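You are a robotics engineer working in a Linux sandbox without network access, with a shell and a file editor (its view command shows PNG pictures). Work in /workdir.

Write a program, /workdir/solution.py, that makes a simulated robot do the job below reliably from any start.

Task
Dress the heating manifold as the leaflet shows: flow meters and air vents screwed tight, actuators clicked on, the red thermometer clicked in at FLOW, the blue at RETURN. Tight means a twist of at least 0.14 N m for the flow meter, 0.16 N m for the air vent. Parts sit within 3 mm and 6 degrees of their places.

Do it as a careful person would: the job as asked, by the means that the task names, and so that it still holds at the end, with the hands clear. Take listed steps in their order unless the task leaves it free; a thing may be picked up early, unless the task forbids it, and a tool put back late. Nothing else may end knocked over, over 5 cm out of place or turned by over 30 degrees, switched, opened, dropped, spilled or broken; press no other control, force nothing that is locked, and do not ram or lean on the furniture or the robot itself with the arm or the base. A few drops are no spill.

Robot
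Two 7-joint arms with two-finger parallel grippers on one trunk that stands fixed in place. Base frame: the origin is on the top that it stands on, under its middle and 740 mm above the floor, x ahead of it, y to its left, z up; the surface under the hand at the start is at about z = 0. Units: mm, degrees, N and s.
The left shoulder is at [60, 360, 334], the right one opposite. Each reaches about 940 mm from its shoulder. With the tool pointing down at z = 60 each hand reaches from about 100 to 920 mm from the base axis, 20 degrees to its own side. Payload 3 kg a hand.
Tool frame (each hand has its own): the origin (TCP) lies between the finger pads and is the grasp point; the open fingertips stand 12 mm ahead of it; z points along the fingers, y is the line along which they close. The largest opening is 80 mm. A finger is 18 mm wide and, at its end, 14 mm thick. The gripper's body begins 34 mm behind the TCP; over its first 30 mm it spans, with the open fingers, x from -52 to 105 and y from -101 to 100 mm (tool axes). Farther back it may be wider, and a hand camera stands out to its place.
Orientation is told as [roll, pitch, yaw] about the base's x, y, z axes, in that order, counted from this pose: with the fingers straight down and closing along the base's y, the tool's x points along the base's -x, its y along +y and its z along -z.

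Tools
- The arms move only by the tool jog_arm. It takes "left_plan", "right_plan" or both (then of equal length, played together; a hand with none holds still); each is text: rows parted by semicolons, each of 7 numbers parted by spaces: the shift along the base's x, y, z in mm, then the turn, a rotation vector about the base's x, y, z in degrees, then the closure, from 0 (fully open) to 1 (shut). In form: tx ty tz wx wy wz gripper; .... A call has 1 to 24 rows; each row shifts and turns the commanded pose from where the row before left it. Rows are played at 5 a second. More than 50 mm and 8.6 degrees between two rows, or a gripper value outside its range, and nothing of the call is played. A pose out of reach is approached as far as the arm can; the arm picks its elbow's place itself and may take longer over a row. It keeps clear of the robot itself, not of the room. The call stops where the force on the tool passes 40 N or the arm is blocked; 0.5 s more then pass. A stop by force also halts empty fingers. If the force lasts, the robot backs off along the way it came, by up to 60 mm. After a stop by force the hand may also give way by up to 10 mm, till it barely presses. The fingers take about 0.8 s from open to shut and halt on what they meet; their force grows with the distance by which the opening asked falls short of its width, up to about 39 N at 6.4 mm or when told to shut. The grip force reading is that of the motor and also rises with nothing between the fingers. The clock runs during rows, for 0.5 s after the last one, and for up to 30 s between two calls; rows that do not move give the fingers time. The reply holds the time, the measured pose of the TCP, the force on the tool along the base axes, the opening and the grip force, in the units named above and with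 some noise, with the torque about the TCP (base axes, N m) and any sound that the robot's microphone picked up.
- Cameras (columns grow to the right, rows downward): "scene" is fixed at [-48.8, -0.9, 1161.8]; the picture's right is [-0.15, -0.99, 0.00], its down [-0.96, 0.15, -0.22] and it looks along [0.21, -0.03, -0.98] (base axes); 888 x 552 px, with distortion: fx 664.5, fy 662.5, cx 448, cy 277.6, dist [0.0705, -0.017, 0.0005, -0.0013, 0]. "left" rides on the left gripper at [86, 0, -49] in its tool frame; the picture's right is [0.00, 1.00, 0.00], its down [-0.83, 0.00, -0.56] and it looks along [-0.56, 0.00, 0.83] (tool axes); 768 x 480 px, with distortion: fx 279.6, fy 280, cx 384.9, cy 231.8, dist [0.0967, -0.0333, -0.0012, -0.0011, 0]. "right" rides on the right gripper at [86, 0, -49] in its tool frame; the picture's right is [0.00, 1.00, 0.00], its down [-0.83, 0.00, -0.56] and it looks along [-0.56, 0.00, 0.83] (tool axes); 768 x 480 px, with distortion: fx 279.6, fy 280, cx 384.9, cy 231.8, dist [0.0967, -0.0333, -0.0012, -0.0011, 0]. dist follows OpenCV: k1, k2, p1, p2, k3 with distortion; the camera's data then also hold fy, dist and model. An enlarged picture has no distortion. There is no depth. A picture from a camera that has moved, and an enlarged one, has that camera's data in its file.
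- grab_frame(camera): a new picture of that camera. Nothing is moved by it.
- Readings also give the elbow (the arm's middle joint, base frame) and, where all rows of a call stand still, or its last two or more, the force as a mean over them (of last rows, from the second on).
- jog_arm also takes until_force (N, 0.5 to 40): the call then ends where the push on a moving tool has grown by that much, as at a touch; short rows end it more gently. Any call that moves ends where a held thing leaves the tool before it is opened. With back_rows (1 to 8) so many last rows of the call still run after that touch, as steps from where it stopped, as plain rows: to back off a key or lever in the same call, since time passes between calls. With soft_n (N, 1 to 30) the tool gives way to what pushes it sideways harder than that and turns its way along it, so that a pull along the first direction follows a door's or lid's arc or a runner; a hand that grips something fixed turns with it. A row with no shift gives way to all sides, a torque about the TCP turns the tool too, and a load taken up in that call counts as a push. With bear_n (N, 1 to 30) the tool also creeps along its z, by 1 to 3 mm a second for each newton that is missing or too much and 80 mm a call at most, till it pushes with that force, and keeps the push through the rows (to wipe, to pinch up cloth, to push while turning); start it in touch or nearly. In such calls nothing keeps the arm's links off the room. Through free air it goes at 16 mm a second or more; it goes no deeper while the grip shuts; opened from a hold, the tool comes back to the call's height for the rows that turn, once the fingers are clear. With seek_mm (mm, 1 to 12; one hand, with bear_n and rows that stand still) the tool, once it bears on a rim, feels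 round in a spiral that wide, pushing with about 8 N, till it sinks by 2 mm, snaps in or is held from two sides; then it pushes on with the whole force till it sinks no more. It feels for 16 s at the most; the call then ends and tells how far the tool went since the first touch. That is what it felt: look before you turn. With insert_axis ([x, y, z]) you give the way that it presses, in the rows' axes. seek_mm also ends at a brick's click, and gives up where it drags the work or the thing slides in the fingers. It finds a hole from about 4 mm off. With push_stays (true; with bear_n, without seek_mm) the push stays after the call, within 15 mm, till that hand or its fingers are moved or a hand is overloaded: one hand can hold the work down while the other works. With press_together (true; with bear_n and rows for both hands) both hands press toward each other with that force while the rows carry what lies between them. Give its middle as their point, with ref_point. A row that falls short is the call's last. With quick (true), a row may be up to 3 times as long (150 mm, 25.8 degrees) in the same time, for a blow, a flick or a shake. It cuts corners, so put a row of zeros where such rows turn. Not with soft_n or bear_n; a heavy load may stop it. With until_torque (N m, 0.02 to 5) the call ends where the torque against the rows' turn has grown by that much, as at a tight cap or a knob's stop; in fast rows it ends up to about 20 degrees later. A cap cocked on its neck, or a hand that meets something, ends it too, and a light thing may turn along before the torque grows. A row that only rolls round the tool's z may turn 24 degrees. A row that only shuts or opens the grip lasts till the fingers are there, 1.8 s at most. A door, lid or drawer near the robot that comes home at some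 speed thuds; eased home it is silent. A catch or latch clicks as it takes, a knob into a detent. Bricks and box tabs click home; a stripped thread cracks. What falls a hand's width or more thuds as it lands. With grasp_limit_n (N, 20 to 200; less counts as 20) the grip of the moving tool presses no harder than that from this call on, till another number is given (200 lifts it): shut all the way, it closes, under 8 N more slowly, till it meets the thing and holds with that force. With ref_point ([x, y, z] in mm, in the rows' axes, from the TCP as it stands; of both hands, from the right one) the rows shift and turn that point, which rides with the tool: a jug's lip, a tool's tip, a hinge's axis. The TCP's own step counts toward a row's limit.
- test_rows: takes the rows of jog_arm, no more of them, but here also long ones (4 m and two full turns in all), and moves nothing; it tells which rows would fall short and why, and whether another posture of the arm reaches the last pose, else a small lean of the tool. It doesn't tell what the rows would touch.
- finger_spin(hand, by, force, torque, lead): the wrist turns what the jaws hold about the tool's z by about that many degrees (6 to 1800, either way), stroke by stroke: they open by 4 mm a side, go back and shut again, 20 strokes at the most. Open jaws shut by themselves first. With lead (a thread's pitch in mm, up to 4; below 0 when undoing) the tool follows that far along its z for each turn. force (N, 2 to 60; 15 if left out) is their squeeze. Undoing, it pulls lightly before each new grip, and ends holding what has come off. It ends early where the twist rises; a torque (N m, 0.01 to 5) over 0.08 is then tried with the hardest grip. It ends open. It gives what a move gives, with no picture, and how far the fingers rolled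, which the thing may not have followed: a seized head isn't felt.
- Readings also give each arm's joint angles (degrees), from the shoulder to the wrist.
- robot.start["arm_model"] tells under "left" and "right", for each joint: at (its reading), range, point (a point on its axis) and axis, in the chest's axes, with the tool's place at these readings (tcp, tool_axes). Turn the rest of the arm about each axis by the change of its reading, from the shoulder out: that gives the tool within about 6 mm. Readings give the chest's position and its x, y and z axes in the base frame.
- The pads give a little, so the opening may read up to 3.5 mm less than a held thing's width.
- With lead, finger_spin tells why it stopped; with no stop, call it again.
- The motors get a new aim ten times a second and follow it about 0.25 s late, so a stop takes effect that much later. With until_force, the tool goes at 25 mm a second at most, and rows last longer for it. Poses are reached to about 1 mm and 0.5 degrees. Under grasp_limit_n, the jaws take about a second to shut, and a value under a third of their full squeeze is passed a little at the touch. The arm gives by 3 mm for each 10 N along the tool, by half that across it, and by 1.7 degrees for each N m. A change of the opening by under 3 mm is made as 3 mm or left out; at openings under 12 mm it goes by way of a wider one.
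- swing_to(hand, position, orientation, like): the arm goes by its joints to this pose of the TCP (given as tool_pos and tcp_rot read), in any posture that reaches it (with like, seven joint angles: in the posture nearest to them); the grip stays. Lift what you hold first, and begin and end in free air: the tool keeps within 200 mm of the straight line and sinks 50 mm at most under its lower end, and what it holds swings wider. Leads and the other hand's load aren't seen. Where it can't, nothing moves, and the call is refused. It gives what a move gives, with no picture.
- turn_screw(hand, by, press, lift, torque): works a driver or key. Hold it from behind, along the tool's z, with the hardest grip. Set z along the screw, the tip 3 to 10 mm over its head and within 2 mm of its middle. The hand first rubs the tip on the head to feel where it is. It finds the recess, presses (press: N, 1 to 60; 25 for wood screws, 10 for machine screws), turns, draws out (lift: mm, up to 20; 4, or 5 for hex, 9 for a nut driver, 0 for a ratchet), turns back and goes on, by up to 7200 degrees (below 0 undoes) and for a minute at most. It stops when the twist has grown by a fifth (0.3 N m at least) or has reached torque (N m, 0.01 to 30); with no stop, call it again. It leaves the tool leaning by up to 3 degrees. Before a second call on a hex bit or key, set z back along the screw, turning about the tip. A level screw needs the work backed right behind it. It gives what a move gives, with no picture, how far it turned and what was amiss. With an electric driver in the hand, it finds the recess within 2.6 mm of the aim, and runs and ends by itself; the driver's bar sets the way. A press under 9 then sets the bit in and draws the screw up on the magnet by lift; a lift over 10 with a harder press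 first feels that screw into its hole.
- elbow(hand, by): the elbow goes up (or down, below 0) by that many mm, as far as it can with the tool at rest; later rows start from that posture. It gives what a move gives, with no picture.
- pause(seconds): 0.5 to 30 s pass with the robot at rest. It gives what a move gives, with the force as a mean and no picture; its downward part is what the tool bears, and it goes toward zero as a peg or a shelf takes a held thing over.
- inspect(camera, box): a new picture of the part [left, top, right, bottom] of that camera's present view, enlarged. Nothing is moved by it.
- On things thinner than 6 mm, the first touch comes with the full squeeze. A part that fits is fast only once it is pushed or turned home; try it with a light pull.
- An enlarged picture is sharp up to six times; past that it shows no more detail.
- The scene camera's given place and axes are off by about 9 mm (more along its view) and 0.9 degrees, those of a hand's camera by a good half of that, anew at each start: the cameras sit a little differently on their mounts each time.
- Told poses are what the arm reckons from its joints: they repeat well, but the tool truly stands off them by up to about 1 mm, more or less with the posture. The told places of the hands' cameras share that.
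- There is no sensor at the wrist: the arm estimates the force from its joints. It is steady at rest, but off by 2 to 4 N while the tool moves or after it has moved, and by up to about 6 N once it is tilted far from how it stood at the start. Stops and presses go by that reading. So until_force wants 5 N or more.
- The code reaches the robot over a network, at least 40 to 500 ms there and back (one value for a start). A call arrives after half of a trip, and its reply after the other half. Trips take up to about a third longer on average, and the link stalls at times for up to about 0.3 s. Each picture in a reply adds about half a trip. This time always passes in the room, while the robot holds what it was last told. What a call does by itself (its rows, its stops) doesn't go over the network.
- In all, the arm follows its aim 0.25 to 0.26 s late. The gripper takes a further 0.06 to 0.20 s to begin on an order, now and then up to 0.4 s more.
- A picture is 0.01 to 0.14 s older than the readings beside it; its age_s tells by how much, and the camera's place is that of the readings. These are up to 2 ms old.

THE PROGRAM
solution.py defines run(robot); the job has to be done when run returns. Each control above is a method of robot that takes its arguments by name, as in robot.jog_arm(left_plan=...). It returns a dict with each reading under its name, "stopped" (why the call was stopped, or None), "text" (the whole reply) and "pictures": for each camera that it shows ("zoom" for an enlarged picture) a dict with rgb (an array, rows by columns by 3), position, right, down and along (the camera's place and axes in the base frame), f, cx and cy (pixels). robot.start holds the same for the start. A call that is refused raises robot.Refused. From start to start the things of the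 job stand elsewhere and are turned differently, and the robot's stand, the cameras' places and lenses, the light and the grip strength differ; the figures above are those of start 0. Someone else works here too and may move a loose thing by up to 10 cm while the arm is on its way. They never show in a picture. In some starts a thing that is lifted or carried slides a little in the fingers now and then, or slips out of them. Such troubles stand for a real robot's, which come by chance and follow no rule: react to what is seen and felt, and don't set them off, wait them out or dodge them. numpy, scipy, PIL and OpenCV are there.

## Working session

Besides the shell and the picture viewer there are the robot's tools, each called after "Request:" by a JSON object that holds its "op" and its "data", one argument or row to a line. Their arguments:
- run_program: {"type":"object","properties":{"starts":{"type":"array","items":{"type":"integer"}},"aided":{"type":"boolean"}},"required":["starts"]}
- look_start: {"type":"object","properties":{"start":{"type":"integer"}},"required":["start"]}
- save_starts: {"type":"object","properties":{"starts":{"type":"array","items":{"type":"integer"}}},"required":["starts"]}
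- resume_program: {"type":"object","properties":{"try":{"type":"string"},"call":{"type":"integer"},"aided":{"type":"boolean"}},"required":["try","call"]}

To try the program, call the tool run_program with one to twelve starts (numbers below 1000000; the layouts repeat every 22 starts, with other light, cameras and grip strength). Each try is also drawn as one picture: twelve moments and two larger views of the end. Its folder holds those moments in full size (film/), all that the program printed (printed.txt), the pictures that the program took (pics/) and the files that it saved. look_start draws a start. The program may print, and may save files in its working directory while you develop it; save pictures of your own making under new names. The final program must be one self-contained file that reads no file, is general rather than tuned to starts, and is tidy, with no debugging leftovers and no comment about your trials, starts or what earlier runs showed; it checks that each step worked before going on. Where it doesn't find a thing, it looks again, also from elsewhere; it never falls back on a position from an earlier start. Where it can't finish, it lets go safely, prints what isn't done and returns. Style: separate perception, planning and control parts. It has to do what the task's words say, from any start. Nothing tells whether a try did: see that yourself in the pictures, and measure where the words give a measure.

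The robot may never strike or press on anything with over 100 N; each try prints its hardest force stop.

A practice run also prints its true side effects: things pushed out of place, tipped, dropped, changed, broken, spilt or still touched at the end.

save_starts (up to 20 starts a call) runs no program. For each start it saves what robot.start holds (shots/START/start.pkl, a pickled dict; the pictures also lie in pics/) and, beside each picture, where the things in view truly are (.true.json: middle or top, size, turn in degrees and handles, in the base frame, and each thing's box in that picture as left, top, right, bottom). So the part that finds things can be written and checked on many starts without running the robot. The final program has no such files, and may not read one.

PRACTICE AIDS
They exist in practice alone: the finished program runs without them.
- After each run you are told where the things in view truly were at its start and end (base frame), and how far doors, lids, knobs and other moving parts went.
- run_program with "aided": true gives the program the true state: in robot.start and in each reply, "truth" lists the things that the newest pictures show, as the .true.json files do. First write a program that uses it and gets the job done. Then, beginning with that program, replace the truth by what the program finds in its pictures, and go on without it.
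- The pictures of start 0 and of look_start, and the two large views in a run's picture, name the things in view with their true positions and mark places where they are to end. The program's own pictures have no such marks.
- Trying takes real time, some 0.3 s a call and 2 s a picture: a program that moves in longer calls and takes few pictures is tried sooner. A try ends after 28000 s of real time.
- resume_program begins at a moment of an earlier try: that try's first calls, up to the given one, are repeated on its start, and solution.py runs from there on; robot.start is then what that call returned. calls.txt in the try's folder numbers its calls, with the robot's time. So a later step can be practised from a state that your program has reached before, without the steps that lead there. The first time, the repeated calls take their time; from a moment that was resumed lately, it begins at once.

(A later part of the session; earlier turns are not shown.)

```bash
cd /workdir && dev/L 041_start53 712 730 200; echo; dev/L 041_start52 655 690 200; echo; dev/L 041_start44 300 325 200;  echo; dev/L 041_start44 728 750 200; echo; dev/L 041_start54 51 70 200
```

```text
[712]   jog_arm l  t=1761 [481.2 399.7  70.6] F [1.7 2.3 2.2] w 46.6 q7 -5.1 T 0.09 
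[713] * jog_arm l {'until_force': 14} t=1765 [481.2 399.8  13.8] F [1.  2.7 2.3] w 46.6 q7 -5.0 T 0.07 
[714] * jog_arm l {'grasp_limit_n': 200} t=1766 [481.2 399.8  13.9] F [1.1 2.7 2.4] w 31.3 q7 -5.0 T 0.07 
[715] * jog_arm l {'until_force': 22} t=1770 [480.8 399.9  79.4] F [ 1.7  1.9 -1.1] w 31.3 q7 -5.2 T -0.13 
[716]   swing_to l  t=1772 [480.6 399.6 199.8] F [ 1.   1.9 -1.5] w 31.3 q7 -5.4 T -0.01 
[717]   swing_to l  t=1774 [430.8  34.  165.8] F [2.2 2.8 1.5] w 31.3 q7 15.1 T 0.09 
[718]   swing_to l  t=1776 [ 285.2 -115.3  140.7] F [2.  2.5 1.1] w 31.3 q7 24.3 T 0.07 
[719]   jog_arm l  t=1777 [ 285.3 -115.2  140.6] F [2.  2.4 1.2] w 31.3 q7 24.4 T 0.07 
[720]   locate_held d=[ 0.1  0.9 -0.6] ang=[-0.1  0.1  0. ] s=0.76
[721]   locate_guide d=[ 0.4  0.  -0. ]
[722] * jog_arm l {'until_force': 16} t=1781 [ 285.5 -116.2   98. ] F [1.9 2.7 1.7] w 31.3 q7 24.4 T 0.21 
[723]   jog_arm l  t=1782 [ 285.5 -116.2   98.1] F [1.9 2.7 1.7] w 31.3 q7 24.4 T 0.21 
[724] * jog_arm l {'bear_n': 8} t=1786 [ 285.3 -115.7   79.6] F [2.6 3.  5. ] w 31.3 q7 24.4 T 0.12 
[725] * jog_arm l  t=1787 [ 285.3 -115.8   78.2] F [1.4 2.1 2.4] w 47.3 q7 24.4 T 0.08 stopped in row 1 (left hand): the force on the tool passed its limit at 40 N (the readings are from after the sto
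[726]   jog_arm l  t=1788 [ 285.  -115.3  140.9] F [ 2.2  1.7 -0.7] w 47.3 q7 24.7 T -0.07 
[727]   locate_fitted adapter ring d=[-0.5 -0.2 -0.6] ang=0.3 s=0.67
[727] MOVE adapter ring 3 left h14 t0 s0 r0 [ 256.7 -380.5    5.5] tilt 0 -> [ 285.8 -165.4   72. ] cost 0.6 0.7 cpu 124
[728]   jog_arm l  t=1791 [ 284.9 -115.3  140.7] F [ 2.1  1.8 -0.7] w 47.3 q7 24.6 T -0.07 
[729]   swing_to l  t=1793 [ 270.9 -238.6  159.4] F [ 2.5  2.1 -0.1] w 47.3 q7 -37.1 T 0.11 
[730]   swing_to l  t=1796 [ 253.9 -333.8  181.9] F [1.3 3.  0.4] w 47.3 q7 -100.0 T -0.04 

[655]   locate_held d=[-1.7  0.5 -0.4] ang=[-0.1  0.2  0. ] s=0.88
[656]   locate_guide d=[-0.8  0.2 -0. ]
[657] * jog_arm r {'until_force': 16} t=1642 [284.9  34.9  98.6] F [-0.2 -1.5  0.1] w 31.4 q7 -59.9 T 0.04 
[658]   jog_arm r  t=1643 [284.9  34.9  98.7] F [-0.1 -1.3  0.1] w 31.4 q7 -59.9 T 0.04 
[659] * jog_arm r {'bear_n': 8} t=1646 [285.4  35.   80.3] F [-0.8 -2.1  6.7] w 31.4 q7 -59.9 T 0.04 
[660]   jog_arm r  t=1648 [285.4  35.   80.3] F [ 0.2 -0.1  0.7] w 47.4 q7 -59.8 T 0.06 
[661]   jog_arm r  t=1650 [284.9  34.6 138.7] F [ 2.2 -0.7 -2.1] w 47.4 q7 -59.7 T -0.02 
[662]   locate_fitted adapter ring d=[ 0.1  0.1 -0.3] ang=0.1 s=0.72
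[662] MOVE adapter ring 2 left h14 t0 s0 r0 [ 191.6 -258.9    5.5] tilt 0 -> [284.4 -15.1  72. ] cost 1.1 0.7 cpu 105
[663]   swing_to r  t=1654 [524.8 -61.2 533. ] F [ 2.2 -2.5 -0.8] w 47.4 q7 -74.8 T 0.07 
[664]   swing_to r  t=1656 [ 386.6 -331.3  915.2] F [ 3.  -3.6  0.6] w 47.4 q7 -89.9 T 0.33 
[665]   jog_arm l  t=1657 [385.2 388.1 915. ] F [ 0.3 -1.7 -0.4] w 46.8 q7 -88.8 T 0.66 
[666]   swing_to l  t=1660 [ 424.7 -213.1  300.2] F [-1.6 -1.1 -1. ] w 46.8 q7 -91.4 T 0.23 
[667]   swing_to l  t=1662 [ 192.2 -258.8   78.7] F [-0.3  0.4 -0.5] w 46.8 q7 -93.3 T 0.14 
[668]   jog_arm l  t=1663 [ 191.7 -258.8   78.7] F [ 0.3 -0.3 -0.2] w 46.8 q7 -93.4 T 0.15 
[669]   locate_resting adapter ring d=[ 0.  -1.6  0. ] ang=0.0 s=0.81
[670]   jog_arm l  t=1665 [ 191.4 -260.9   70.4] F [ 0.4  0.6 -0.3] w 46.8 q7 -93.1 T 0.16 
[671] * jog_arm l {'until_force': 14} t=1667 [ 191.3 -260.9   37.7] F [-0.1  1.6 -1.2] w 46.8 q7 -92.3 T 0.12 left hand out of reach, approached as far as the arm can: row 2 (row 2: the arm would meet
[671] TROUBLE the left arm does not get down to its place
[672]   jog_arm l  t=1668 [ 191.8 -260.9   78.4] F [-0.3  1.  -1. ] w 46.8 q7 -92.9 T 0.14 
[673]   swing_to l  t=1670 [ 358.1 -168.1  266.4] F [-1.6  0.5 -0.6] w 46.8 q7 -77.7 T 0.19 
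[674]   swing_to l  t=1672 [ 391.9 -125.5  315.9] F [ 0.2  0.4 -3.7] w 46.8 q7 -73.1 T 0.09 
[675]   swing_to l  t=1673 [ 282.8 -163.4  235.4] F [ 0.5  1.  -0.5] w 46.8 q7 -59.0 T 0.11 
[676]   swing_to l  t=1674 [ 249.8 -171.5  214.2] F [-1.7  0.4 -1.4] w 46.8 q7 -54.7 T 0.1 
[677]   jog_arm l  t=1675 [ 250.1 -171.7  214.7] F [-1.8  0.4 -1.4] w 46.8 q7 -54.9 T 0.1 
[679]   swing_to l  t=1678 [ 197.  -154.1  215.1] F [-0.3 -0.3 -0.6] w 46.8 q7 -18.8 T 0.05 
[680]   jog_arm l  t=1679 [ 196.7 -154.2  214.4] F [-0.6 -0.2 -0.1] w 46.8 q7 -19.1 T 0.21 
[681] RECOUNT gone [('adapter ring', [192.0, -260.0, 6.0], 0)] new [('adapter ring', [252.0, -341.0, 6.0], 0)] missing [] cpu 107
[681] MOVE adapter ring 2 left h14 t0 s0 r0 [ 251.8 -340.8    5.5] tilt 0 -> [284.4 -15.1  72. ] cost 0.5 0.7 cpu 108
[682]   jog_arm l  t=1682 [ 196.7 -154.1  214.3] F [-0.6 -0.3 -0.1] w 46.8 q7 -19.1 T 0.21 
[683]   swing_to l  t=1685 [ 207.9 -182.6  280.4] F [ 0.2  0.7 -1.1] w 46.8 q7 -85.0 T 0.19 
[684]   swing_to l  t=1687 [ 236.1 -291.2  180.1] F [-0.2  0.9 -1.3] w 46.8 q7 -80.4 T -0.01 
[685] TROUBLE swing_to was refused: it found no way there; nothing moved
[685] TROUBLE swing_to was refused: it found no way there; nothing moved
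[685]   jog_arm l  t=1689 [ 244.9 -319.6  132.4] F [ 0.3  0.6 -0.6] w 46.8 q7 -76.5 T 0.1 
[686]   swing_to l  t=1690 [ 251.8 -341.1   78.9] F [-0.8  1.   0.1] w 46.8 q7 -78.1 T 0.11 
[687]   jog_arm l  t=1691 [ 251.8 -341.    78.6] F [-1.1  1.2 -0.4] w 46.8 q7 -78.1 T 0.05 
[688]   locate_resting adapter ring d=[-0.1  0.7  0. ] ang=0.0 s=0.82
[689]   jog_arm l  t=1693 [ 251.8 -340.7   71.3] F [-0.6  1.4 -1.4] w 46.8 q7 -78.0 T 0.11 
[690] * jog_arm l {'until_force': 14} t=1696 [ 251.6 -340.3   13.9] F [ 1.3 -0.7 -1. ] w 46.8 q7 -77.5 T 0.16 

[300] * jog_arm r {'until_force': 12} t=920 [351.7 249.8  17.5] F [0.2 0.8 5.2] w 14.8 q7 44.8 T 0.15 
[301]   jog_arm r  t=922 [351.7 249.8  17.5] F [0.5 1.5 1.7] w 37.9 q7 44.8 T 0.13 
[302]   jog_arm r  t=924 [351.1 249.8  81. ] F [ 1.5  1.1 -0.1] w 37.9 q7 46.6 T -0.16 
[303]   locate_resting flow meter d=[-1.2  0.4  0. ] ang=0.5 s=0.88
[303] MOVE flow meter ^ right h42 t72 s0 r0 [328.8 250.4  11. ] tilt 97 -> [280. 300.  28.] cost 0.3 0.5 cpu 82
[304]   jog_arm r  t=927 [351.2 249.7  80.9] F [ 1.6  1.1 -0.2] w 29.8 q7 46.6 T -0.17 
[305]   swing_to r  t=932 [345.9 250.7  81.6] F [1.7 1.3 0. ] w 29.8 q7 -132.4 T 0.04 
[306]   jog_arm r  t=933 [345.9 250.6  81.2] F [1.1 1.3 0.2] w 29.8 q7 -132.3 T 0.06 
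[307]   locate_resting flow meter d=[ 0.7 -0.2  0. ] ang=0.1 s=0.86
[308]   jog_arm r  t=935 [346.1 250.5  73.4] F [ 0.5  1.1 -0.8] w 29.8 q7 -132.5 T 0.06 
[309] * jog_arm r {'until_force': 14} t=938 [346.9 250.7  16.4] F [ 0.9  1.5 -1.2] w 29.8 q7 -134.2 T 0.01 
[310] * jog_arm r {'grasp_limit_n': 200} t=939 [347.  250.7  16.5] F [ 0.7  1.8 -0.9] w 15.1 q7 -134.2 T 0.0 
[311] * jog_arm r {'until_force': 22} t=943 [346.8 250.   81.1] F [ 0.6  1.5 -0.4] w 15.1 q7 -132.3 T -0.01 
[312] * swing_to r  t=946 [303.  268.6  80.9] F [ 2.3  0.9 -1.5] w 0.0 q7 -33.0 T -0.17 stopped (right hand): the held thing left the tool
[312] TROUBLE the flow meter slipped out of the fingers
[313]   jog_arm r  t=948 [303.  268.6  80.9] F [ 2.5  0.9 -1.5] w 30.0 q7 -33.0 T -0.16 
[314]   jog_arm r  t=949 [303.3 268.4 110.1] F [ 1.5  0.8 -0.5] w 30.0 q7 -31.7 T -0.12 
[315]   swing_to r  t=951 [307.1 270.2 165.8] F [ 0.9  1.4 -2.2] w 30.0 q7 28.1 T 0.08 
[316]   swing_to r  t=952 [309.1 271.3 175.9] F [ 1.2  1.3 -2.2] w 30.0 q7 35.3 T -0.03 
[317]   jog_arm r  t=953 [309.1 271.3 176. ] F [ 0.9  1.2 -2.2] w 30.0 q7 35.2 T -0.05 
[319]   swing_to r  t=955 [307.7 274.  176.4] F [ 0.3  0.8 -2.3] w 30.0 q7 12.8 T -0.02 
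[320]   jog_arm r  t=956 [307.8 274.  176.7] F [ 0.5  0.6 -2.1] w 30.0 q7 12.8 T -0.04 
[321] RECOUNT gone [] new [('flow meter', [168.0, 233.0, 11.0], 97)] missing [] cpu 83
[321] MOVE flow meter ^ right h42 t72 s0 r0 [167.5 233.   11. ] tilt 97 -> [280. 300.  28.] cost 0.9 0.5 cpu 84
[322]   jog_arm r  t=959 [307.8 274.  176.7] F [ 0.7  0.6 -2. ] w 30.0 q7 12.8 T -0.04 
[323]   swing_to r  t=961 [230.6 276.  192. ] F [ 0.6  0.3 -0.3] w 30.0 q7 -40.8 T -0.02 
[324]   swing_to r  t=963 [183.6 228.8 200.3] F [ 2.1  0.8 -1.3] w 30.0 q7 -95.6 T 0.09 
[325]   swing_to r  t=964 [181.9 223.8 199.8] F [ 2.1  1.6 -2.5] w 30.0 q7 -99.2 T 0.05 

[728]   jog_arm l  t=1936 [ 255.7 -421.3   73.5] F [-0.2 -0.2  0.5] w 46.8 q7 90.8 T -0.09 
[729] * jog_arm l {'until_force': 14} t=1939 [ 255.8 -421.2   16.1] F [-0.9  0.   0.9] w 46.8 q7 89.8 T -0.02 
[730] * jog_arm l {'grasp_limit_n': 200} t=1941 [ 255.8 -421.2   16.1] F [-1.  -0.3  0.9] w 31.9 q7 89.8 T -0.03 
[731] * jog_arm l {'until_force': 22} t=1944 [ 255.3 -421.7   80.8] F [ 0.4 -1.  -0.7] w 31.9 q7 91.0 T -0.34 
[732]   swing_to l  t=1946 [ 256.2 -422.1  200.3] F [-0.6 -1.1  0.3] w 31.9 q7 94.7 T -0.24 
[733]   swing_to l  t=1947 [ 474.4 -211.5  205.6] F [-0.6 -1.5 -0.4] w 31.9 q7 63.5 T -0.25 
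[734]   swing_to l  t=1950 [552.4  73.9 207.3] F [ 0.  -1.1 -0.3] w 31.9 q7 32.2 T -0.17 
[735]   swing_to l  t=1951 [482.6 300.  199.9] F [ 0.7 -1.4  0.6] w 31.9 q7 4.9 T -0.14 
[736]   swing_to l  t=1954 [483.5 300.5  80.9] F [ 1.  -1.3  0.3] w 31.9 q7 4.4 T -0.22 
[737]   jog_arm l  t=1955 [483.5 300.4  80.9] F [ 1.  -1.2  0.3] w 31.9 q7 4.4 T -0.22 
[738]   locate_held d=[ 1.  -0.5 -0.9] ang=[-0.  -0.7 -0. ] s=0.81
[739] * jog_arm l  t=1957 [483.6 300.5  39.7] F [ 0.1 -2.4 -0.5] w 0.0 q7 3.8 T -0.23 stopped in row 3 (left hand): the held thing left the tool
[739] TROUBLE the adapter ring slipped out of the fingers
[740]   jog_arm l  t=1958 [483.6 300.5  39.7] F [ 0.1 -2.2 -0.5] w 47.2 q7 3.8 T -0.22 
[741]   jog_arm l  t=1960 [483.5 300.8  81.3] F [ 0.  -2.1  0.4] w 47.2 q7 4.1 T -0.26 
[742]   swing_to l  t=1962 [487.5 294.6 176.4] F [ 0.5 -1.8  0.3] w 47.2 q7 -28.1 T -0.24 
[743]   jog_arm l  t=1962 [487.7 294.7 176.2] F [ 0.2 -1.7  0.3] w 47.2 q7 -27.9 T -0.25 
[745]   swing_to l  t=1965 [488.9 305.1 176.4] F [-0.1  0.   0.7] w 47.2 q7 28.5 T -0.18 
[746]   jog_arm l  t=1966 [488.9 305.  176.3] F [-0.1  0.1  0.5] w 47.2 q7 28.4 T -0.16 
[747] RECOUNT gone [] new [('adapter ring', [479.0, 301.0, 6.0], 0)] missing [] cpu 119
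[747] MOVE adapter ring 3 left h14 t0 s0 r0 [478.9 300.6   5.5] tilt 0 -> [ 284.6 -115.2   72. ] cost 0.1 0.7 cpu 119
[748]   jog_arm l  t=1969 [488.9 305.  176.3] F [0.2 0.1 0.6] w 47.2 q7 28.4 T -0.18 
[749]   swing_to l  t=1971 [478.9 300.5  79.2] F [ 0.3 -0.8  0. ] w 47.2 q7 7.9 T -0.26 
[750]   jog_arm l  t=1972 [478.9 300.5  79.1] F [ 0.3 -1.   0. ] w 47.2 q7 7.9 T -0.26 

[51] CALIB 0.84 [ 1.9 -6.  -5.9]
[51] CALIB 0.84 [ 1.9 -6.  -5.9]
[51] CALIB 0.86 [-5.2 -4.7  2.9]
[51] CALIB 0.86 [-5.2 -4.7  2.9]
[51] RECOUNT gone [] new 20 missing [] cpu 70
[51] MOVE flow meter ~ right h11 t110 s0 r-12 [283.2 264.8  11. ] tilt 97 -> [ 530. -400.   11.] cost 1.1 0.3 cpu 73
[52]   jog_arm r  t=90 [358.8  67.3 231.1] F [-2.3 -1.1  2.5] w 31.8 q7 -102.0 T 0.03 
[53]   swing_to r  t=92 [314.5 220.4 154.2] F [-0.3  0.   1.1] w 31.8 q7 -78.4 T -0.2 
[54] TROUBLE swing_to was refused: it found no way there; nothing moved
[54]   swing_to r  t=94 [293.8 251.1 122. ] F [-1.1 -1.2 -1.2] w 31.8 q7 -72.0 T 0.01 
[55] TROUBLE swing_to was refused: it found no way there; nothing moved
[55]   jog_arm r  t=95 [268.4 276.2  86.2] F [-1.6 -0.7 -0.7] w 31.8 q7 -61.7 T -0.14 
[56]   jog_arm r  t=96 [268.5 276.1  86.3] F [-1.5 -0.7 -0.6] w 31.8 q7 -61.8 T -0.15 
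[57]   locate_resting flow meter d=[-0.4  1.   0. ] ang=1.1 s=0.86
[58]   jog_arm r  t=98 [267.4 277.1  77.7] F [-2.5 -0.8 -1.5] w 31.8 q7 -62.2 T 0.0 
[59] * jog_arm r {'until_force': 14} t=101 [266.8 277.2  20.9] F [-2.  -0.6  1.1] w 31.8 q7 -61.2 T 0.08 
[60] * jog_arm r {'grasp_limit_n': 200} t=102 [267.2 277.1  20.9] F [-1.8 -0.9  1.2] w 22.8 q7 -61.2 T 0.12 
[61] * jog_arm r {'until_force': 22} t=106 [267.5 277.   85.9] F [-0.4 -0.1  0.3] w 22.8 q7 -62.4 T -0.23 
[62] * swing_to r  t=108 [249.1 191.4 120.8] F [-0.8  4.2  6.1] w 0.0 q7 -68.2 T -0.27 stopped (right hand): the held thing left the tool
[62] TROUBLE the flow meter slipped out of the fingers
[63]   jog_arm r  t=110 [248.5 190.1 117.3] F [-0.3  0.2 -0.4] w 38.1 q7 -68.2 T 0.05 
[64]   swing_to r  t=112 [257.6 183.  146.6] F [-1.6 -0.8  0.2] w 38.1 q7 -5.1 T -0.26 
[65]   swing_to r  t=114 [255.2 194.5 176.4] F [-0.6  0.1 -0.1] w 38.1 q7 32.7 T -0.12 
[66]   jog_arm r  t=114 [255.3 194.4 176.3] F [-0.3 -0.1 -0.3] w 38.1 q7 32.5 T -0.14 
[68]   swing_to r  t=118 [274.4 141.1 233.2] F [-1.  -0.7  0.7] w 38.1 q7 -41.6 T -0.21 
[69]   jog_arm r  t=118 [274.4 141.2 233. ] F [-1.  -0.7  0.7] w 38.1 q7 -41.5 T -0.2 
[70] RECOUNT gone [] new [('flow meter', [187.0, 193.0, 11.0], 97)] missing [] cpu 74
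[70] MOVE flow meter 1 left h44 t0 s0 r0 [424.3 290.3  28. ] tilt 0 -> [374.8 134.2  94.5] cost 0.1 0.1 cpu 75
```

```bash
cd /workdir; ls; wc -l src/*; cat dev/mk.sh; cat dev/t_job.py; cat dev/log.py; cat dev/resume.json 2>/dev/null
```

```text
__pycache__
dev
pics
runs
shots
solution.py
src
start0
v
   177 src/00_head.py
   226 src/10_shapes.py
   258 src/20_view.py
   175 src/30_find.py
    81 src/40_chain.py
   221 src/45_world.py
   482 src/50_plan.py
   187 src/60_arm.py
   157 src/70_crew.py
   297 src/75_handling.py
    83 src/80_job.py
  2344 total
#!/bin/bash
# mk.sh tail.py : library parts plus a tail -> solution.py
cd /workdir; cat src/[0-8]*.py "$@" > solution.py; python3 -m py_compile solution.py
import traceback
_carry=Job._carry_out
def carry(self,mv):
    save_state(self.crew,self.agenda.seats); g=mv.grip
    log('MOVE',mv.seat.name if mv.seat else mv.part.kind.name+(' ^' if mv.goal.axis[2]>.8 else ' ~'),mv.side,f'h{g.height:g} t{g.tilt:g} s{g.skew:g} r{g.roll:g}' if isinstance(g,Grip) else 'hook' if isinstance(g,Hook) else f'pinch{g.above}',mv.part.middle,f'tilt {angle_between(mv.part.pose.axis,UP):.0f}','->',mv.part.kind.middle(mv.goal),f'cost {mv.pick.cost:.1f} {mv.put.cost:.1f} cpu {time.process_time():.0f}')
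    _carry(self,mv)
Job._carry_out=carry
_T=Trouble.__init__
def _ti(self,*a): _T(self,*a); log('TROUBLE',*a)
Trouble.__init__=_ti
_rc=Crew._recount
def rc(self,*a,**k):
    old=list(self.world.parts); _rc(self,*a,**k)
    d=lambda p:(p.kind.name,p.middle.round().tolist(),round(angle_between(p.pose.axis,UP)))
    log('RECOUNT gone',[d(p) for p in old if p not in self.world.parts],'new',[d(p) for p in self.world.parts if p not in old] if old else len(self.world.parts),'missing',[k.name for k in self.world.missing()],f'cpu {time.process_time():.0f}')
Crew._recount=rc
if os.path.exists('/workdir/dev/hook.py'): exec(open('/workdir/dev/hook.py').read())
def run(robot):
    c,seats=resumed(robot); job=Job(robot)
    try:
        if c is None: job.work()
        else:
            job.crew,job.world=c,c.world; job.agenda=Agenda(c.world); job.agenda.seats=seats
            while job.agenda.todo: job._fill(job.agenda.todo[0])
    except Trouble as t: print('Giving up',t); log(traceback.format_exc())
    try: job.let_go(); job.withdraw()
    except Trouble as t: print('withdraw',t)
    job.report(); print('calls',NC[0],'t',job.crew.link.readings['time'],'cpu',round(time.process_time()))

# ---------------- development only ----------------
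import pickle,time,os,json
np.set_printoptions(precision=1,suppress=True,linewidth=200)
LOG=open('log.txt','w'); NC=[0]; STATE={}
def log(*a): print(f'[{NC[0]}]',*a,file=LOG,flush=True)
_call=Link.__call__
def spy(self,name,**k):
    NC[0]+=1
    try: r=_call(self,name,**k)
    except Trouble as e:
        NC[0]-=1; log('REFUSED',name,k.get('hand'),k.get('position'),k.get('like'),'from',self.readings.get(str(k.get('hand'))+'_joint angles')); raise
    if r.get('truth'): STATE['truth']=r['truth']
    opts={a:b for a,b in k.items() if a not in('left_plan','right_plan','position','orientation','like','hand','camera','box','insert_axis')}
    if 'time' in r:
        sd=k.get('hand') or ('left' if 'left_plan' in k else 'right')
        notes=[l for l in r['text'].split('\n') if l.strip() and not l.startswith(('left_','right_','time','chest','truth','stops so far','head pan')) and 'joints allow' not in l]
        if opts or r.get('stopped') or notes or 1: log('*' if opts or notes else ' ',name,sd[0],opts or '','t=%.0f'%r['time'],np.array(r[sd+'_tool_pos']),'F',np.array(r[sd+'_wrist_force']),'w',r[sd+'_grip_width'],'q7',r[sd+'_joint angles'][6],'T',r[sd+'_torque'][2],' | '.join(notes)[:400])
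    return r
Link.__call__=spy
def wrap(name,fmt):
    f=globals()[name]
    def g(*a,**k):
        r=f(*a,**k); log(' ',name,fmt(a,r)); STATE.setdefault('seen',[]).append((NC[0],name,a,r)); dump_seen(name,a,r); return r
    globals()[name]=g
def dump_seen(name,a,r):
    v=a[0][0] if isinstance(a[0],list) else a[0]; shape=a[1]; P=r[0] if isinstance(r,tuple) else a[2].shifted(r)
    im=(255*(v.rgb/255.)**.8).astype('u1').copy(); px,seen=v.look(shape.edges(P,v.pose.p,1.5)[0])
    for u in px[seen]: cv2.circle(im,(int(u[0]*16),int(u[1]*16)),22,(0,255,0),-1,cv2.LINE_AA,4)
    cv2.imwrite(f'o{NC[0]:04d}_{name[7:]}.jpg',im[::-1,::-1,::-1]); STATE['seen'].clear()
wrap('locate_resting',lambda a,r:f'{a[1].name} d={a[1].middle(r[0])-a[1].middle(a[2])} ang={angle_between(r[0].axis,a[2].axis):.1f} s={r[1]:.2f}')
wrap('locate_held',lambda a,r:f'd={(a[1].middle(r[0])-a[1].middle(a[2]))@a[3].R} ang={turn_vector(turn_onto(a[2].axis,r[0].axis))@a[3].R} s={r[1]:.2f}')
wrap('locate_guide',lambda a,r:f'd={r}')
wrap('locate_fitted',lambda a,r:f'{a[1].name} d={r[0].p-a[2].p} ang={angle_between(r[0].axis,UP):.1f} s={r[1]:.2f}')
KN={k.name:k for k in KINDS}
def save_state(c,seats=()):
    w=c.world; P=lambda p:(p.p,p.R)
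    pickle.dump(dict(manifold=P(w.manifold.pose),leaflet=P(w.leaflet),parts=[(p.kind.name,*P(p.pose)) for p in w.parts],seated=[p.seated for p in w.parts],perched=[p.perched for p in w.parts],
      seats=[w.parts.index(s.part) if s.part in w.parts else None for s in seats],
      cams={h:(a.camera.error.p,a.camera.error.R,a.camera.table,*P(a.manifold.pose)) for h,a in c.arms.items()}),open('world.pkl' if not os.path.exists('world.pkl') else f'state{NC[0]:04d}.pkl','wb'))
def resumed(robot):
    """a crew in the state named in dev/resume.json"""
    if 'arm_model' in robot.start and robot.start['time']==0: return None,None
    R=json.load(open('/workdir/dev/resume.json')); s0=pickle.load(open(f"/workdir/shots/{R['start']%22}/start.pkl",'rb')); D=pickle.load(open('/workdir/runs/'+R['state'],'rb'))
    for k in ('arm_model','chest position','chest axes'): robot.start.setdefault(k,s0[k])
    robot.start['pictures']=s0['pictures'] if 'left' not in robot.start.get('pictures',{}) else robot.start['pictures']; NC[0]=R['call']
    c=Crew(robot); w=c.world; w.manifold=Manifold(Pose(*D['manifold'])); w.leaflet=Pose(*D['leaflet']); w.surveyed=True
    w.parts=[Part(KN[n],Pose(p,Q),s) for (n,p,Q),s in zip(D['parts'],D.get('seated',[False]*30))]
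    for h,a in c.arms.items():
        e=D['cams'][h]; a.camera.error=Pose(*e[:2]); a.camera.table=e[2]; a.manifold=Manifold(Pose(*e[3:]))
    for p,x in zip(w.parts,D.get('perched',[])): p.perched=x
    seats=leaflet_steps(w.manifold)
    for s,i in zip(seats,D.get('seats',[])): s.part=None if i is None else w.parts[i]
    return c,seats
def truth_near(name,p):
    L=[t for t in STATE.get('truth',[]) if name in t['name']]
    return min(L,key=lambda t:np.linalg.norm(np.array(t['centre'][:2])-p[:2])) if L else None
_om=outline_match
def outline_match(*a):
    r=_om(*a); log('CALIB',round(r,2),a[0][0].camera.error.p); return r
{"start":54,"state":"041_start54/state0070.pkl","call":101}
```

```bash
cd /workdir; cat src/80_job.py
```

```text
# ======================================================================================
# The job
# ======================================================================================


class Job:
    """Fills the seats one after the other."""

    MOVES_PER_SEAT = 20

    def __init__(self, robot):
        self.crew = Crew(robot)
        self.world, self.agenda, self.failed = self.crew.world, None, []

    def _carry_out(self, move):
        """Makes a move; a pose of the tool at which things go wrong again is avoided from then on."""
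        handling = Handling(self.crew, move)
        try:
            handling.run()
        except Trouble as trouble:
            print(f"Trying again: {trouble}.")
            tool = handling.stop.tool
            repeats = sum(np.linalg.norm(tool.p - place) < 15 for place in self.failed)
            if isinstance(trouble, OutOfReach) or repeats > 1:
                self.world.barred[move.side].append((tool, 12 * max(repeats, 1)))
            self.failed.append(tool.p)
            self._recover(handling)
            if handling.kind in self.world.missing():
                self.crew.search_everywhere()
        if move.part.seated:
            move.seat.part = move.part

    @staticmethod
    def _recover(handling):
        for _ in range(2):
            try:
                return handling.recover()
            except Trouble as trouble:
                print(f"Trying again: {trouble}.")
        return handling.recover()

    def _fill(self, seat):
        searches = 0
        for _ in range(self.MOVES_PER_SEAT):
            if move := self.agenda.next_move():
                self._carry_out(move)
                if seat.part:
                    return
            elif searches < 3:
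                searches += 1
                self.crew.search_everywhere()
            else:
                raise Trouble(f"there is no {seat.kind.name} that the arms can get at")
        raise Trouble(f"the {seat.name} could not be fitted")

    def work(self):
        self.crew.survey()
        self.agenda = Agenda(self.world)
        while self.agenda.todo:
            self._fill(self.agenda.todo[0])

    def let_go(self):
        for arm in self.crew.arms.values():
            if arm.load:
                arm.set_down()

    def withdraw(self):
        for arm in self.crew.arms.values():
            self.crew.park(arm)

    def report(self):
        left = [seat.name for seat in self.agenda.todo] if self.agenda else ["everything"]
        print(f"Not done: {', '.join(left)}." if left else "The manifold is dressed.")


def run(robot):
    job = Job(robot)
    for step in (job.work, job.let_go, job.withdraw):
        try:
            step()
        except Trouble as trouble:
            print(f"Giving up: {trouble}.")
    job.report()
```

```bash
cd /workdir; cat src/75_handling.py
```

```text
class Handling:
    """One move of one part, each step of it checked by sight or by feel."""

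    PITCH = 1.5
    # Screwed parts: the grip on their widest brass, its squeeze, and the twist in N m from which they are tight.
    TIGHTENING = {METER: (Grip(24, 25), 40, 0.14), VENT: (Grip(32, 37), 31, 0.16)}
    CLICKING = (ACTUATOR, *DIALS)

    def __init__(self, crew, move):
        self.crew, self.world, self.move = crew, crew.world, move
        self.arm, self.part, self.kind = crew.arms[move.side], move.part, move.part.kind
        self.stop, self.pick = move.pick, move.pick.tool

    def run(self):
        move, part = self.move, self.part
        if isinstance(move.grip, Hook):
            return self._drag()
        self._grasp()
        if part.perched and self._holds_fast():
            if move.seat and not part.jammed:
                return self._finish(move.seat, self._as_seen(move.seat.pose))
            self._unscrew()
        self._rise()
        self._approach(move.put)
        return self._fit(move.seat) if move.seat else self._put_down(move.goal)

    def recover(self):
        """After trouble: frees the hand, puts back what it holds and looks for what has moved or fallen."""
        arm, seat, place = self.arm, self.move.seat, self.arm.pose.p
        if arm.opening == 0 and not arm.load:
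            arm.open(self.stop.opening)
        if np.linalg.norm((place - self.stop.tool.p)[:2]) < 90 and place[2] < self.stop.hover.p[2] - 3:
            self._rise()
        if arm.load:
            self._approach(self.move.pick)
            self._lower(self.pick, 10)
            self._let_go(self.part.pose)
            place = self.pick.p
        elif seat and self.part not in self.world.parts and np.linalg.norm((place - seat.pose.p)[:2]) < 50:
            self._approach(self.move.put)
            self._see_on_seat(seat, self._as_seen(seat.pose), fastened=False)
        if not self.part.seated:
            self.crew.search_near(arm, place)

    def _close_up(self, shape, pose, screens=()):
        radius = np.hypot(shape.radius, shape.height / 2) + 12
        around = [solid for part in self.world.parts if np.linalg.norm((part.pose.p - pose.p)[:2]) > 8
                  for solid in part.solids]
        return self.arm.close_up(pose.at(shape.height / 2), radius, [*self.crew.screens(self.arm), *around, *screens])

    def _as_seen(self, pose):
        """A pose on the manifold as this arm and its camera have it."""
        return self.arm.manifold.pose * self.world.manifold.pose.inverse() * pose

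    def _approach(self, stop):
        self.stop = stop
        self.crew.travel(self.arm, stop.joints)
        self.arm.settle(stop.hover)

    def _rise(self):
        """Goes straight up. A load that does not follow a moderate pull is let go."""
        arm = self.arm
        above = Pose([*arm.aim.p[:2], self.stop.hover.p[2]], arm.aim.R)
        if not arm.load:
            arm.line(above)
        elif arm.line(above, until_force=22)["stopped"]:
            arm.open(self.stop.opening)
            arm.line(above)
            raise Trouble(f"the {self.kind.name} does not come up")

    def _lower(self, target, force):
        """Goes down to a pose, unless something is in the way; returns how far short of it the tool stays."""
        reply = self.arm.line(target, until_force=force)
        if "out of reach" in reply["text"] and not reply["stopped"] and not self.arm.pose.is_near(target, 2.5, 2):
            raise OutOfReach(f"the {self.arm.side} arm does not get down to its place")
        return self.arm.pose.p[2] - target.p[2]

    def _see_part(self):
        """Measures where the part rests under the hand; tells whether it is there."""
        part, world, view = self.part, self.world, self._close_up(self.kind, self.part.pose)
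        if part.perched:
            pose, score = locate_fitted(view, self.kind, part.pose)
        else:
            pose, score = locate_resting([view], self.kind, part.pose, world.manifold)
            if score < SURE:
                for rival, _, lie in find_parts([view], world.manifold, [self.kind], part.middle, (24, 24),
                                                world.things([part]))[:1]:
                    if rival > score + 0.1:
                        pose, score = locate_resting([view], self.kind, lie, world.manifold)
        if score > LIKELY:
            part.pose = pose
        return score > LIKELY

    def _reach_for_part(self):
        """Brings the open hand over the part, and aims it anew by what it sees there."""
        arm, part, stop = self.arm, self.part, self.move.pick
        arm.link.heard = ""
        self.crew.take_turn(arm)
        arm.open(stop.opening)
        self._approach(stop)
        planned = Part(self.kind, part.pose)
        if not self._see_part():
            self.crew.doubt(part)
            raise Trouble(f"the {self.kind.name} is not where it was expected")
        if angle_between(planned.pose.axis, part.pose.axis) > 20 or np.linalg.norm(part.middle - planned.middle) > 10:
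            raise Trouble(f"the {self.kind.name} lies otherwise than expected")
        swing = np.eye(3) if abs(part.pose.axis[2]) > 0.95 else turn_onto(planned.pose.axis, part.pose.axis)
        self.pick = stop.tool.turned(swing, planned.middle).shifted(part.middle - planned.middle)
        arm.settle(self.pick.shifted((stop.rise - 8) * UP))

    def _drag(self):
        """Sinks a fingertip into the part as far as it goes, eases off and draws the part along."""
        arm, part = self.arm, self.part
        shift = self.move.goal.p - part.pose.p
        self._reach_for_part()
        if self._lower(self.pick.shifted(-2 * UP), 8) > 5:
            raise Trouble(f"the finger does not get into the {self.kind.name}")
        arm.line(arm.pose.shifted(1.5 * UP))
        start, part.pose, self.stop = part.middle, part.pose.shifted(shift), self.move.put
        arm.line(arm.aim.shifted(shift), until_force=20)
        self._rise()
        self._look_after()
        if any(np.linalg.norm(left.middle - start) < np.linalg.norm(shift) / 2 for left in self.world.loose(self.kind)):
            raise Trouble(f"the {self.kind.name} did not follow the finger")

    def _look_after(self):
        """Looks for the part where it has just been left."""
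        if not self._see_part():
            self.world.parts.remove(self.part)
            self.crew.search_near(self.arm, self.part.middle)

    def _grasp(self):
        arm, part, grip = self.arm, self.part, self.move.grip
        self._reach_for_part()
        if self._lower(self.pick, 14) > 2.5:
            raise Trouble(f"the fingers met something on their way to the {self.kind.name}")
        arm.grip()
        self.world.parts.remove(part)
        if not grip.width - 5 < arm.width < grip.straddle + 3:
            raise Trouble(f"the fingers did not close on the {self.kind.name}")
        arm.load = Load(part, self.move.held, arm.width)

    def _holds_fast(self):
        """Tries with a light pull whether the load has caught on its thread or in its catch."""
        return self.kind not in (COLLAR, RING) and self._lower(self.arm.aim.shifted(10 * UP), 10) < -4

    def _unscrew(self):
        arm, load = self.arm, self.arm.load
        if self.kind in self.TIGHTENING:
            arm.open(self.stop.opening)
            arm.make_room_to_roll(90)
            for _ in range(3):
                if arm.spin(-1800, force=40, lead=-self.PITCH):
                    break
            arm.grip()
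            arm.load, self.part.jammed = load, False

    def _see_load(self):
        """Measures how the part sits in the fingers."""
        arm, tool = self.arm, self.arm.pose
        expected = tool * arm.load.held
        pose, score = locate_held(self._close_up(self.kind, expected), self.kind, expected, tool)
        if score < LIKELY:
            raise Trouble(f"the {self.kind.name} does not sit in the fingers as it should")
        arm.load.held = tool.inverse() * pose

    def _tool_for(self, goal, share=1.0):
        """The pose of the tool that has the load at a goal and takes out a share of its lean; None if it has no room."""
        tool = self.stop.tool
        pose = tool * self.arm.load.held
        righting = turn(share * turn_vector(turn_onto(pose.axis, goal.axis)))
        tool = tool.turned(righting, pose.p).shifted(goal.p - pose.p)
        hand = tool(hand_points(round(self.arm.width + 4)))
        return tool if min(hand[:, 2].min(), Obstacles(self.world.things()).gap(hand)) > -2 else None

    def _let_go(self, pose):
        self.part.pose = pose
        self.world.parts.append(self.part)
        self.arm.open(self.stop.opening)
        self._rise()

    def _put_down(self, goal):
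        tool, release = self.stop.tool, self.move.grip.release
        if not release:
            self._see_load()
            tool = self._tool_for(goal) or self._tool_for(goal, 0.5) or self._tool_for(goal, 0) or tool
        self.arm.settle(tool.shifted(25 * UP))
        if self._lower(tool.shifted(-0.5 * UP), 12) > 15:
            raise Trouble(f"something is in the way of putting the {self.kind.name} down")
        spot = self.world.manifold.ground(self.kind.middle(goal))
        self.part.perched = False
        self._let_go(self.kind.resting(spot, heading_of(goal.axis), self.kind.settled(release)))
        self._look_after()

    def _see_seat(self, seat):
        """The seat's pose as the camera sees it past the load."""
        arm, base = self.arm, self._as_seen(seat.base)
        view = self._close_up(seat.guide, base, [solid.moved(arm.pose * arm.load.held) for solid in self.kind.solids])
        return self._as_seen(seat.pose).shifted(locate_guide(view, seat.guide, base))

    def _height_over(self, pose):
        return (self.arm.pose * self.arm.load.held).p[2] - pose.p[2]

    def _insert(self, seat, pose):
        """Brings the part over or into its guide; tells whether it passed the rim."""
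        arm, tool = self.arm, self._tool_for(pose.shifted(seat.drop * UP))
        if tool is None:
            raise Trouble(f"the {self.kind.name} has slid too far in the fingers")
        above = tool.shifted((seat.mouth - seat.drop + 6) * UP)
        if self._lower(above, 16) > 5:
            return False
        arm.settle(above)
        if seat.drop:
            return self._lower(tool, 16) < 3
        arm.push(8, 14)
        if self._height_over(pose) > seat.mouth - 2.5:
            arm.push(10, seek_mm=4)
        return self._height_over(pose) < seat.mouth - 2.5

    def _click(self):
        """Presses the part home; tells whether it snapped in."""
        for force in (16, 24, 30, 30):
            if "snap" not in self.arm.link.heard:
                self.arm.push(force, soft_n=4)
        return "snap" in self.arm.link.heard

    def _embrace(self, grip, foot):
        """Puts the open fingers squarely round a part that stands on its thread."""
        arm = self.arm
        arm.open(grip.width + 10)
        tool = Pose(foot + grip.height * UP, turn_onto(arm.aim.axis, -UP) @ arm.aim.R)
        arm.settle(tool.shifted(max(0.0, arm.aim.p[2] - tool.p[2]) * UP))
        self._lower(tool, 10)

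    def _run_down(self, pose, height):
        """Spins the part down its thread from a height, until the twist rises."""
        arm = self.arm
        self._embrace(self.move.grip, pose.at(height))
        arm.make_room_to_roll(90)
        if height > 1:
            arm.spin(360 * (height - 0.7) / self.PITCH, force=15, lead=self.PITCH)
        for _ in range(4):
            if arm.spin(480, force=15, lead=self.PITCH, torque=0.25):
                break

    def _tighten(self, pose):
        """Goes on by short strokes, with the fingers across the bar, until the twist that they leave standing
        is that of a tight part; tells whether it came to that. The twist is read against that of the open hand."""
        arm, (grip, squeeze, tight), twists = self.arm, self.TIGHTENING[self.kind], []
        across = angle_about(-UP, arm.aim.R[:, 1], pose.R[:, 0]) % 180
        half = arm.make_room_to_roll(25, np.array([across - 180, across]))
        self._embrace(grip, pose.p)
        while len(twists) < 16:
            arm.roll(-2 * half if twists else -half)
            arm.grip(squeeze)
            arm.wrench(2 * half)
            held = arm.twist
            arm.open(grip.width + 10)
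            twists.append(held - arm.twist)
            if len(twists) >= 3 and np.mean(twists[-3:]) >= tight and min(twists[-2:]) > tight / 2:
                return True
        return False

    def _see_on_seat(self, seat, pose, fastened):
        """Notes whether the part is on its seat, and whether it is home there."""
        part = self.part
        seen, score = locate_fitted(self._close_up(self.kind, pose), self.kind, pose)
        self.world.parts = [known for known in self.world.parts if known is not part]
        if score > LIKELY:
            part.seated = seen.p[2] - pose.p[2] < 2 and (fastened or self.kind in (COLLAR, RING))
            part.pose, part.perched = seat.pose if part.seated else seen, not part.seated
            self.world.parts.append(part)

    def _fit(self, seat):
        for _ in range(3):
            self._see_load()
            pose = self._see_seat(seat)
            self.arm.link.heard = ""
            if self._insert(seat, pose) and (self.kind not in self.CLICKING or self._click()) or self._holds_fast():
                return self._finish(seat, pose)
            self._rise()
        raise Trouble(f"the {seat.name} does not go on")

    def _finish(self, seat, pose):
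        """Screws or presses home a part that has caught, lets go of it and looks whether it is in its place."""
        part = self.part
        if self.kind in self.TIGHTENING:
            self._run_down(pose, np.clip(self._height_over(pose), 0, seat.mouth - 4))
            if not self._tighten(pose):
                print(f"The fingers slip on the {seat.name} before it is felt to be tight.")
        elif self.kind in self.CLICKING:
            self._click()
        self._let_go(seat.pose)
        self._see_on_seat(seat, pose, fastened=True)
        if not part.seated:
            part.jammed = self.kind in self.TIGHTENING
            raise Trouble(f"the {seat.name} is not seen home on its place")
```

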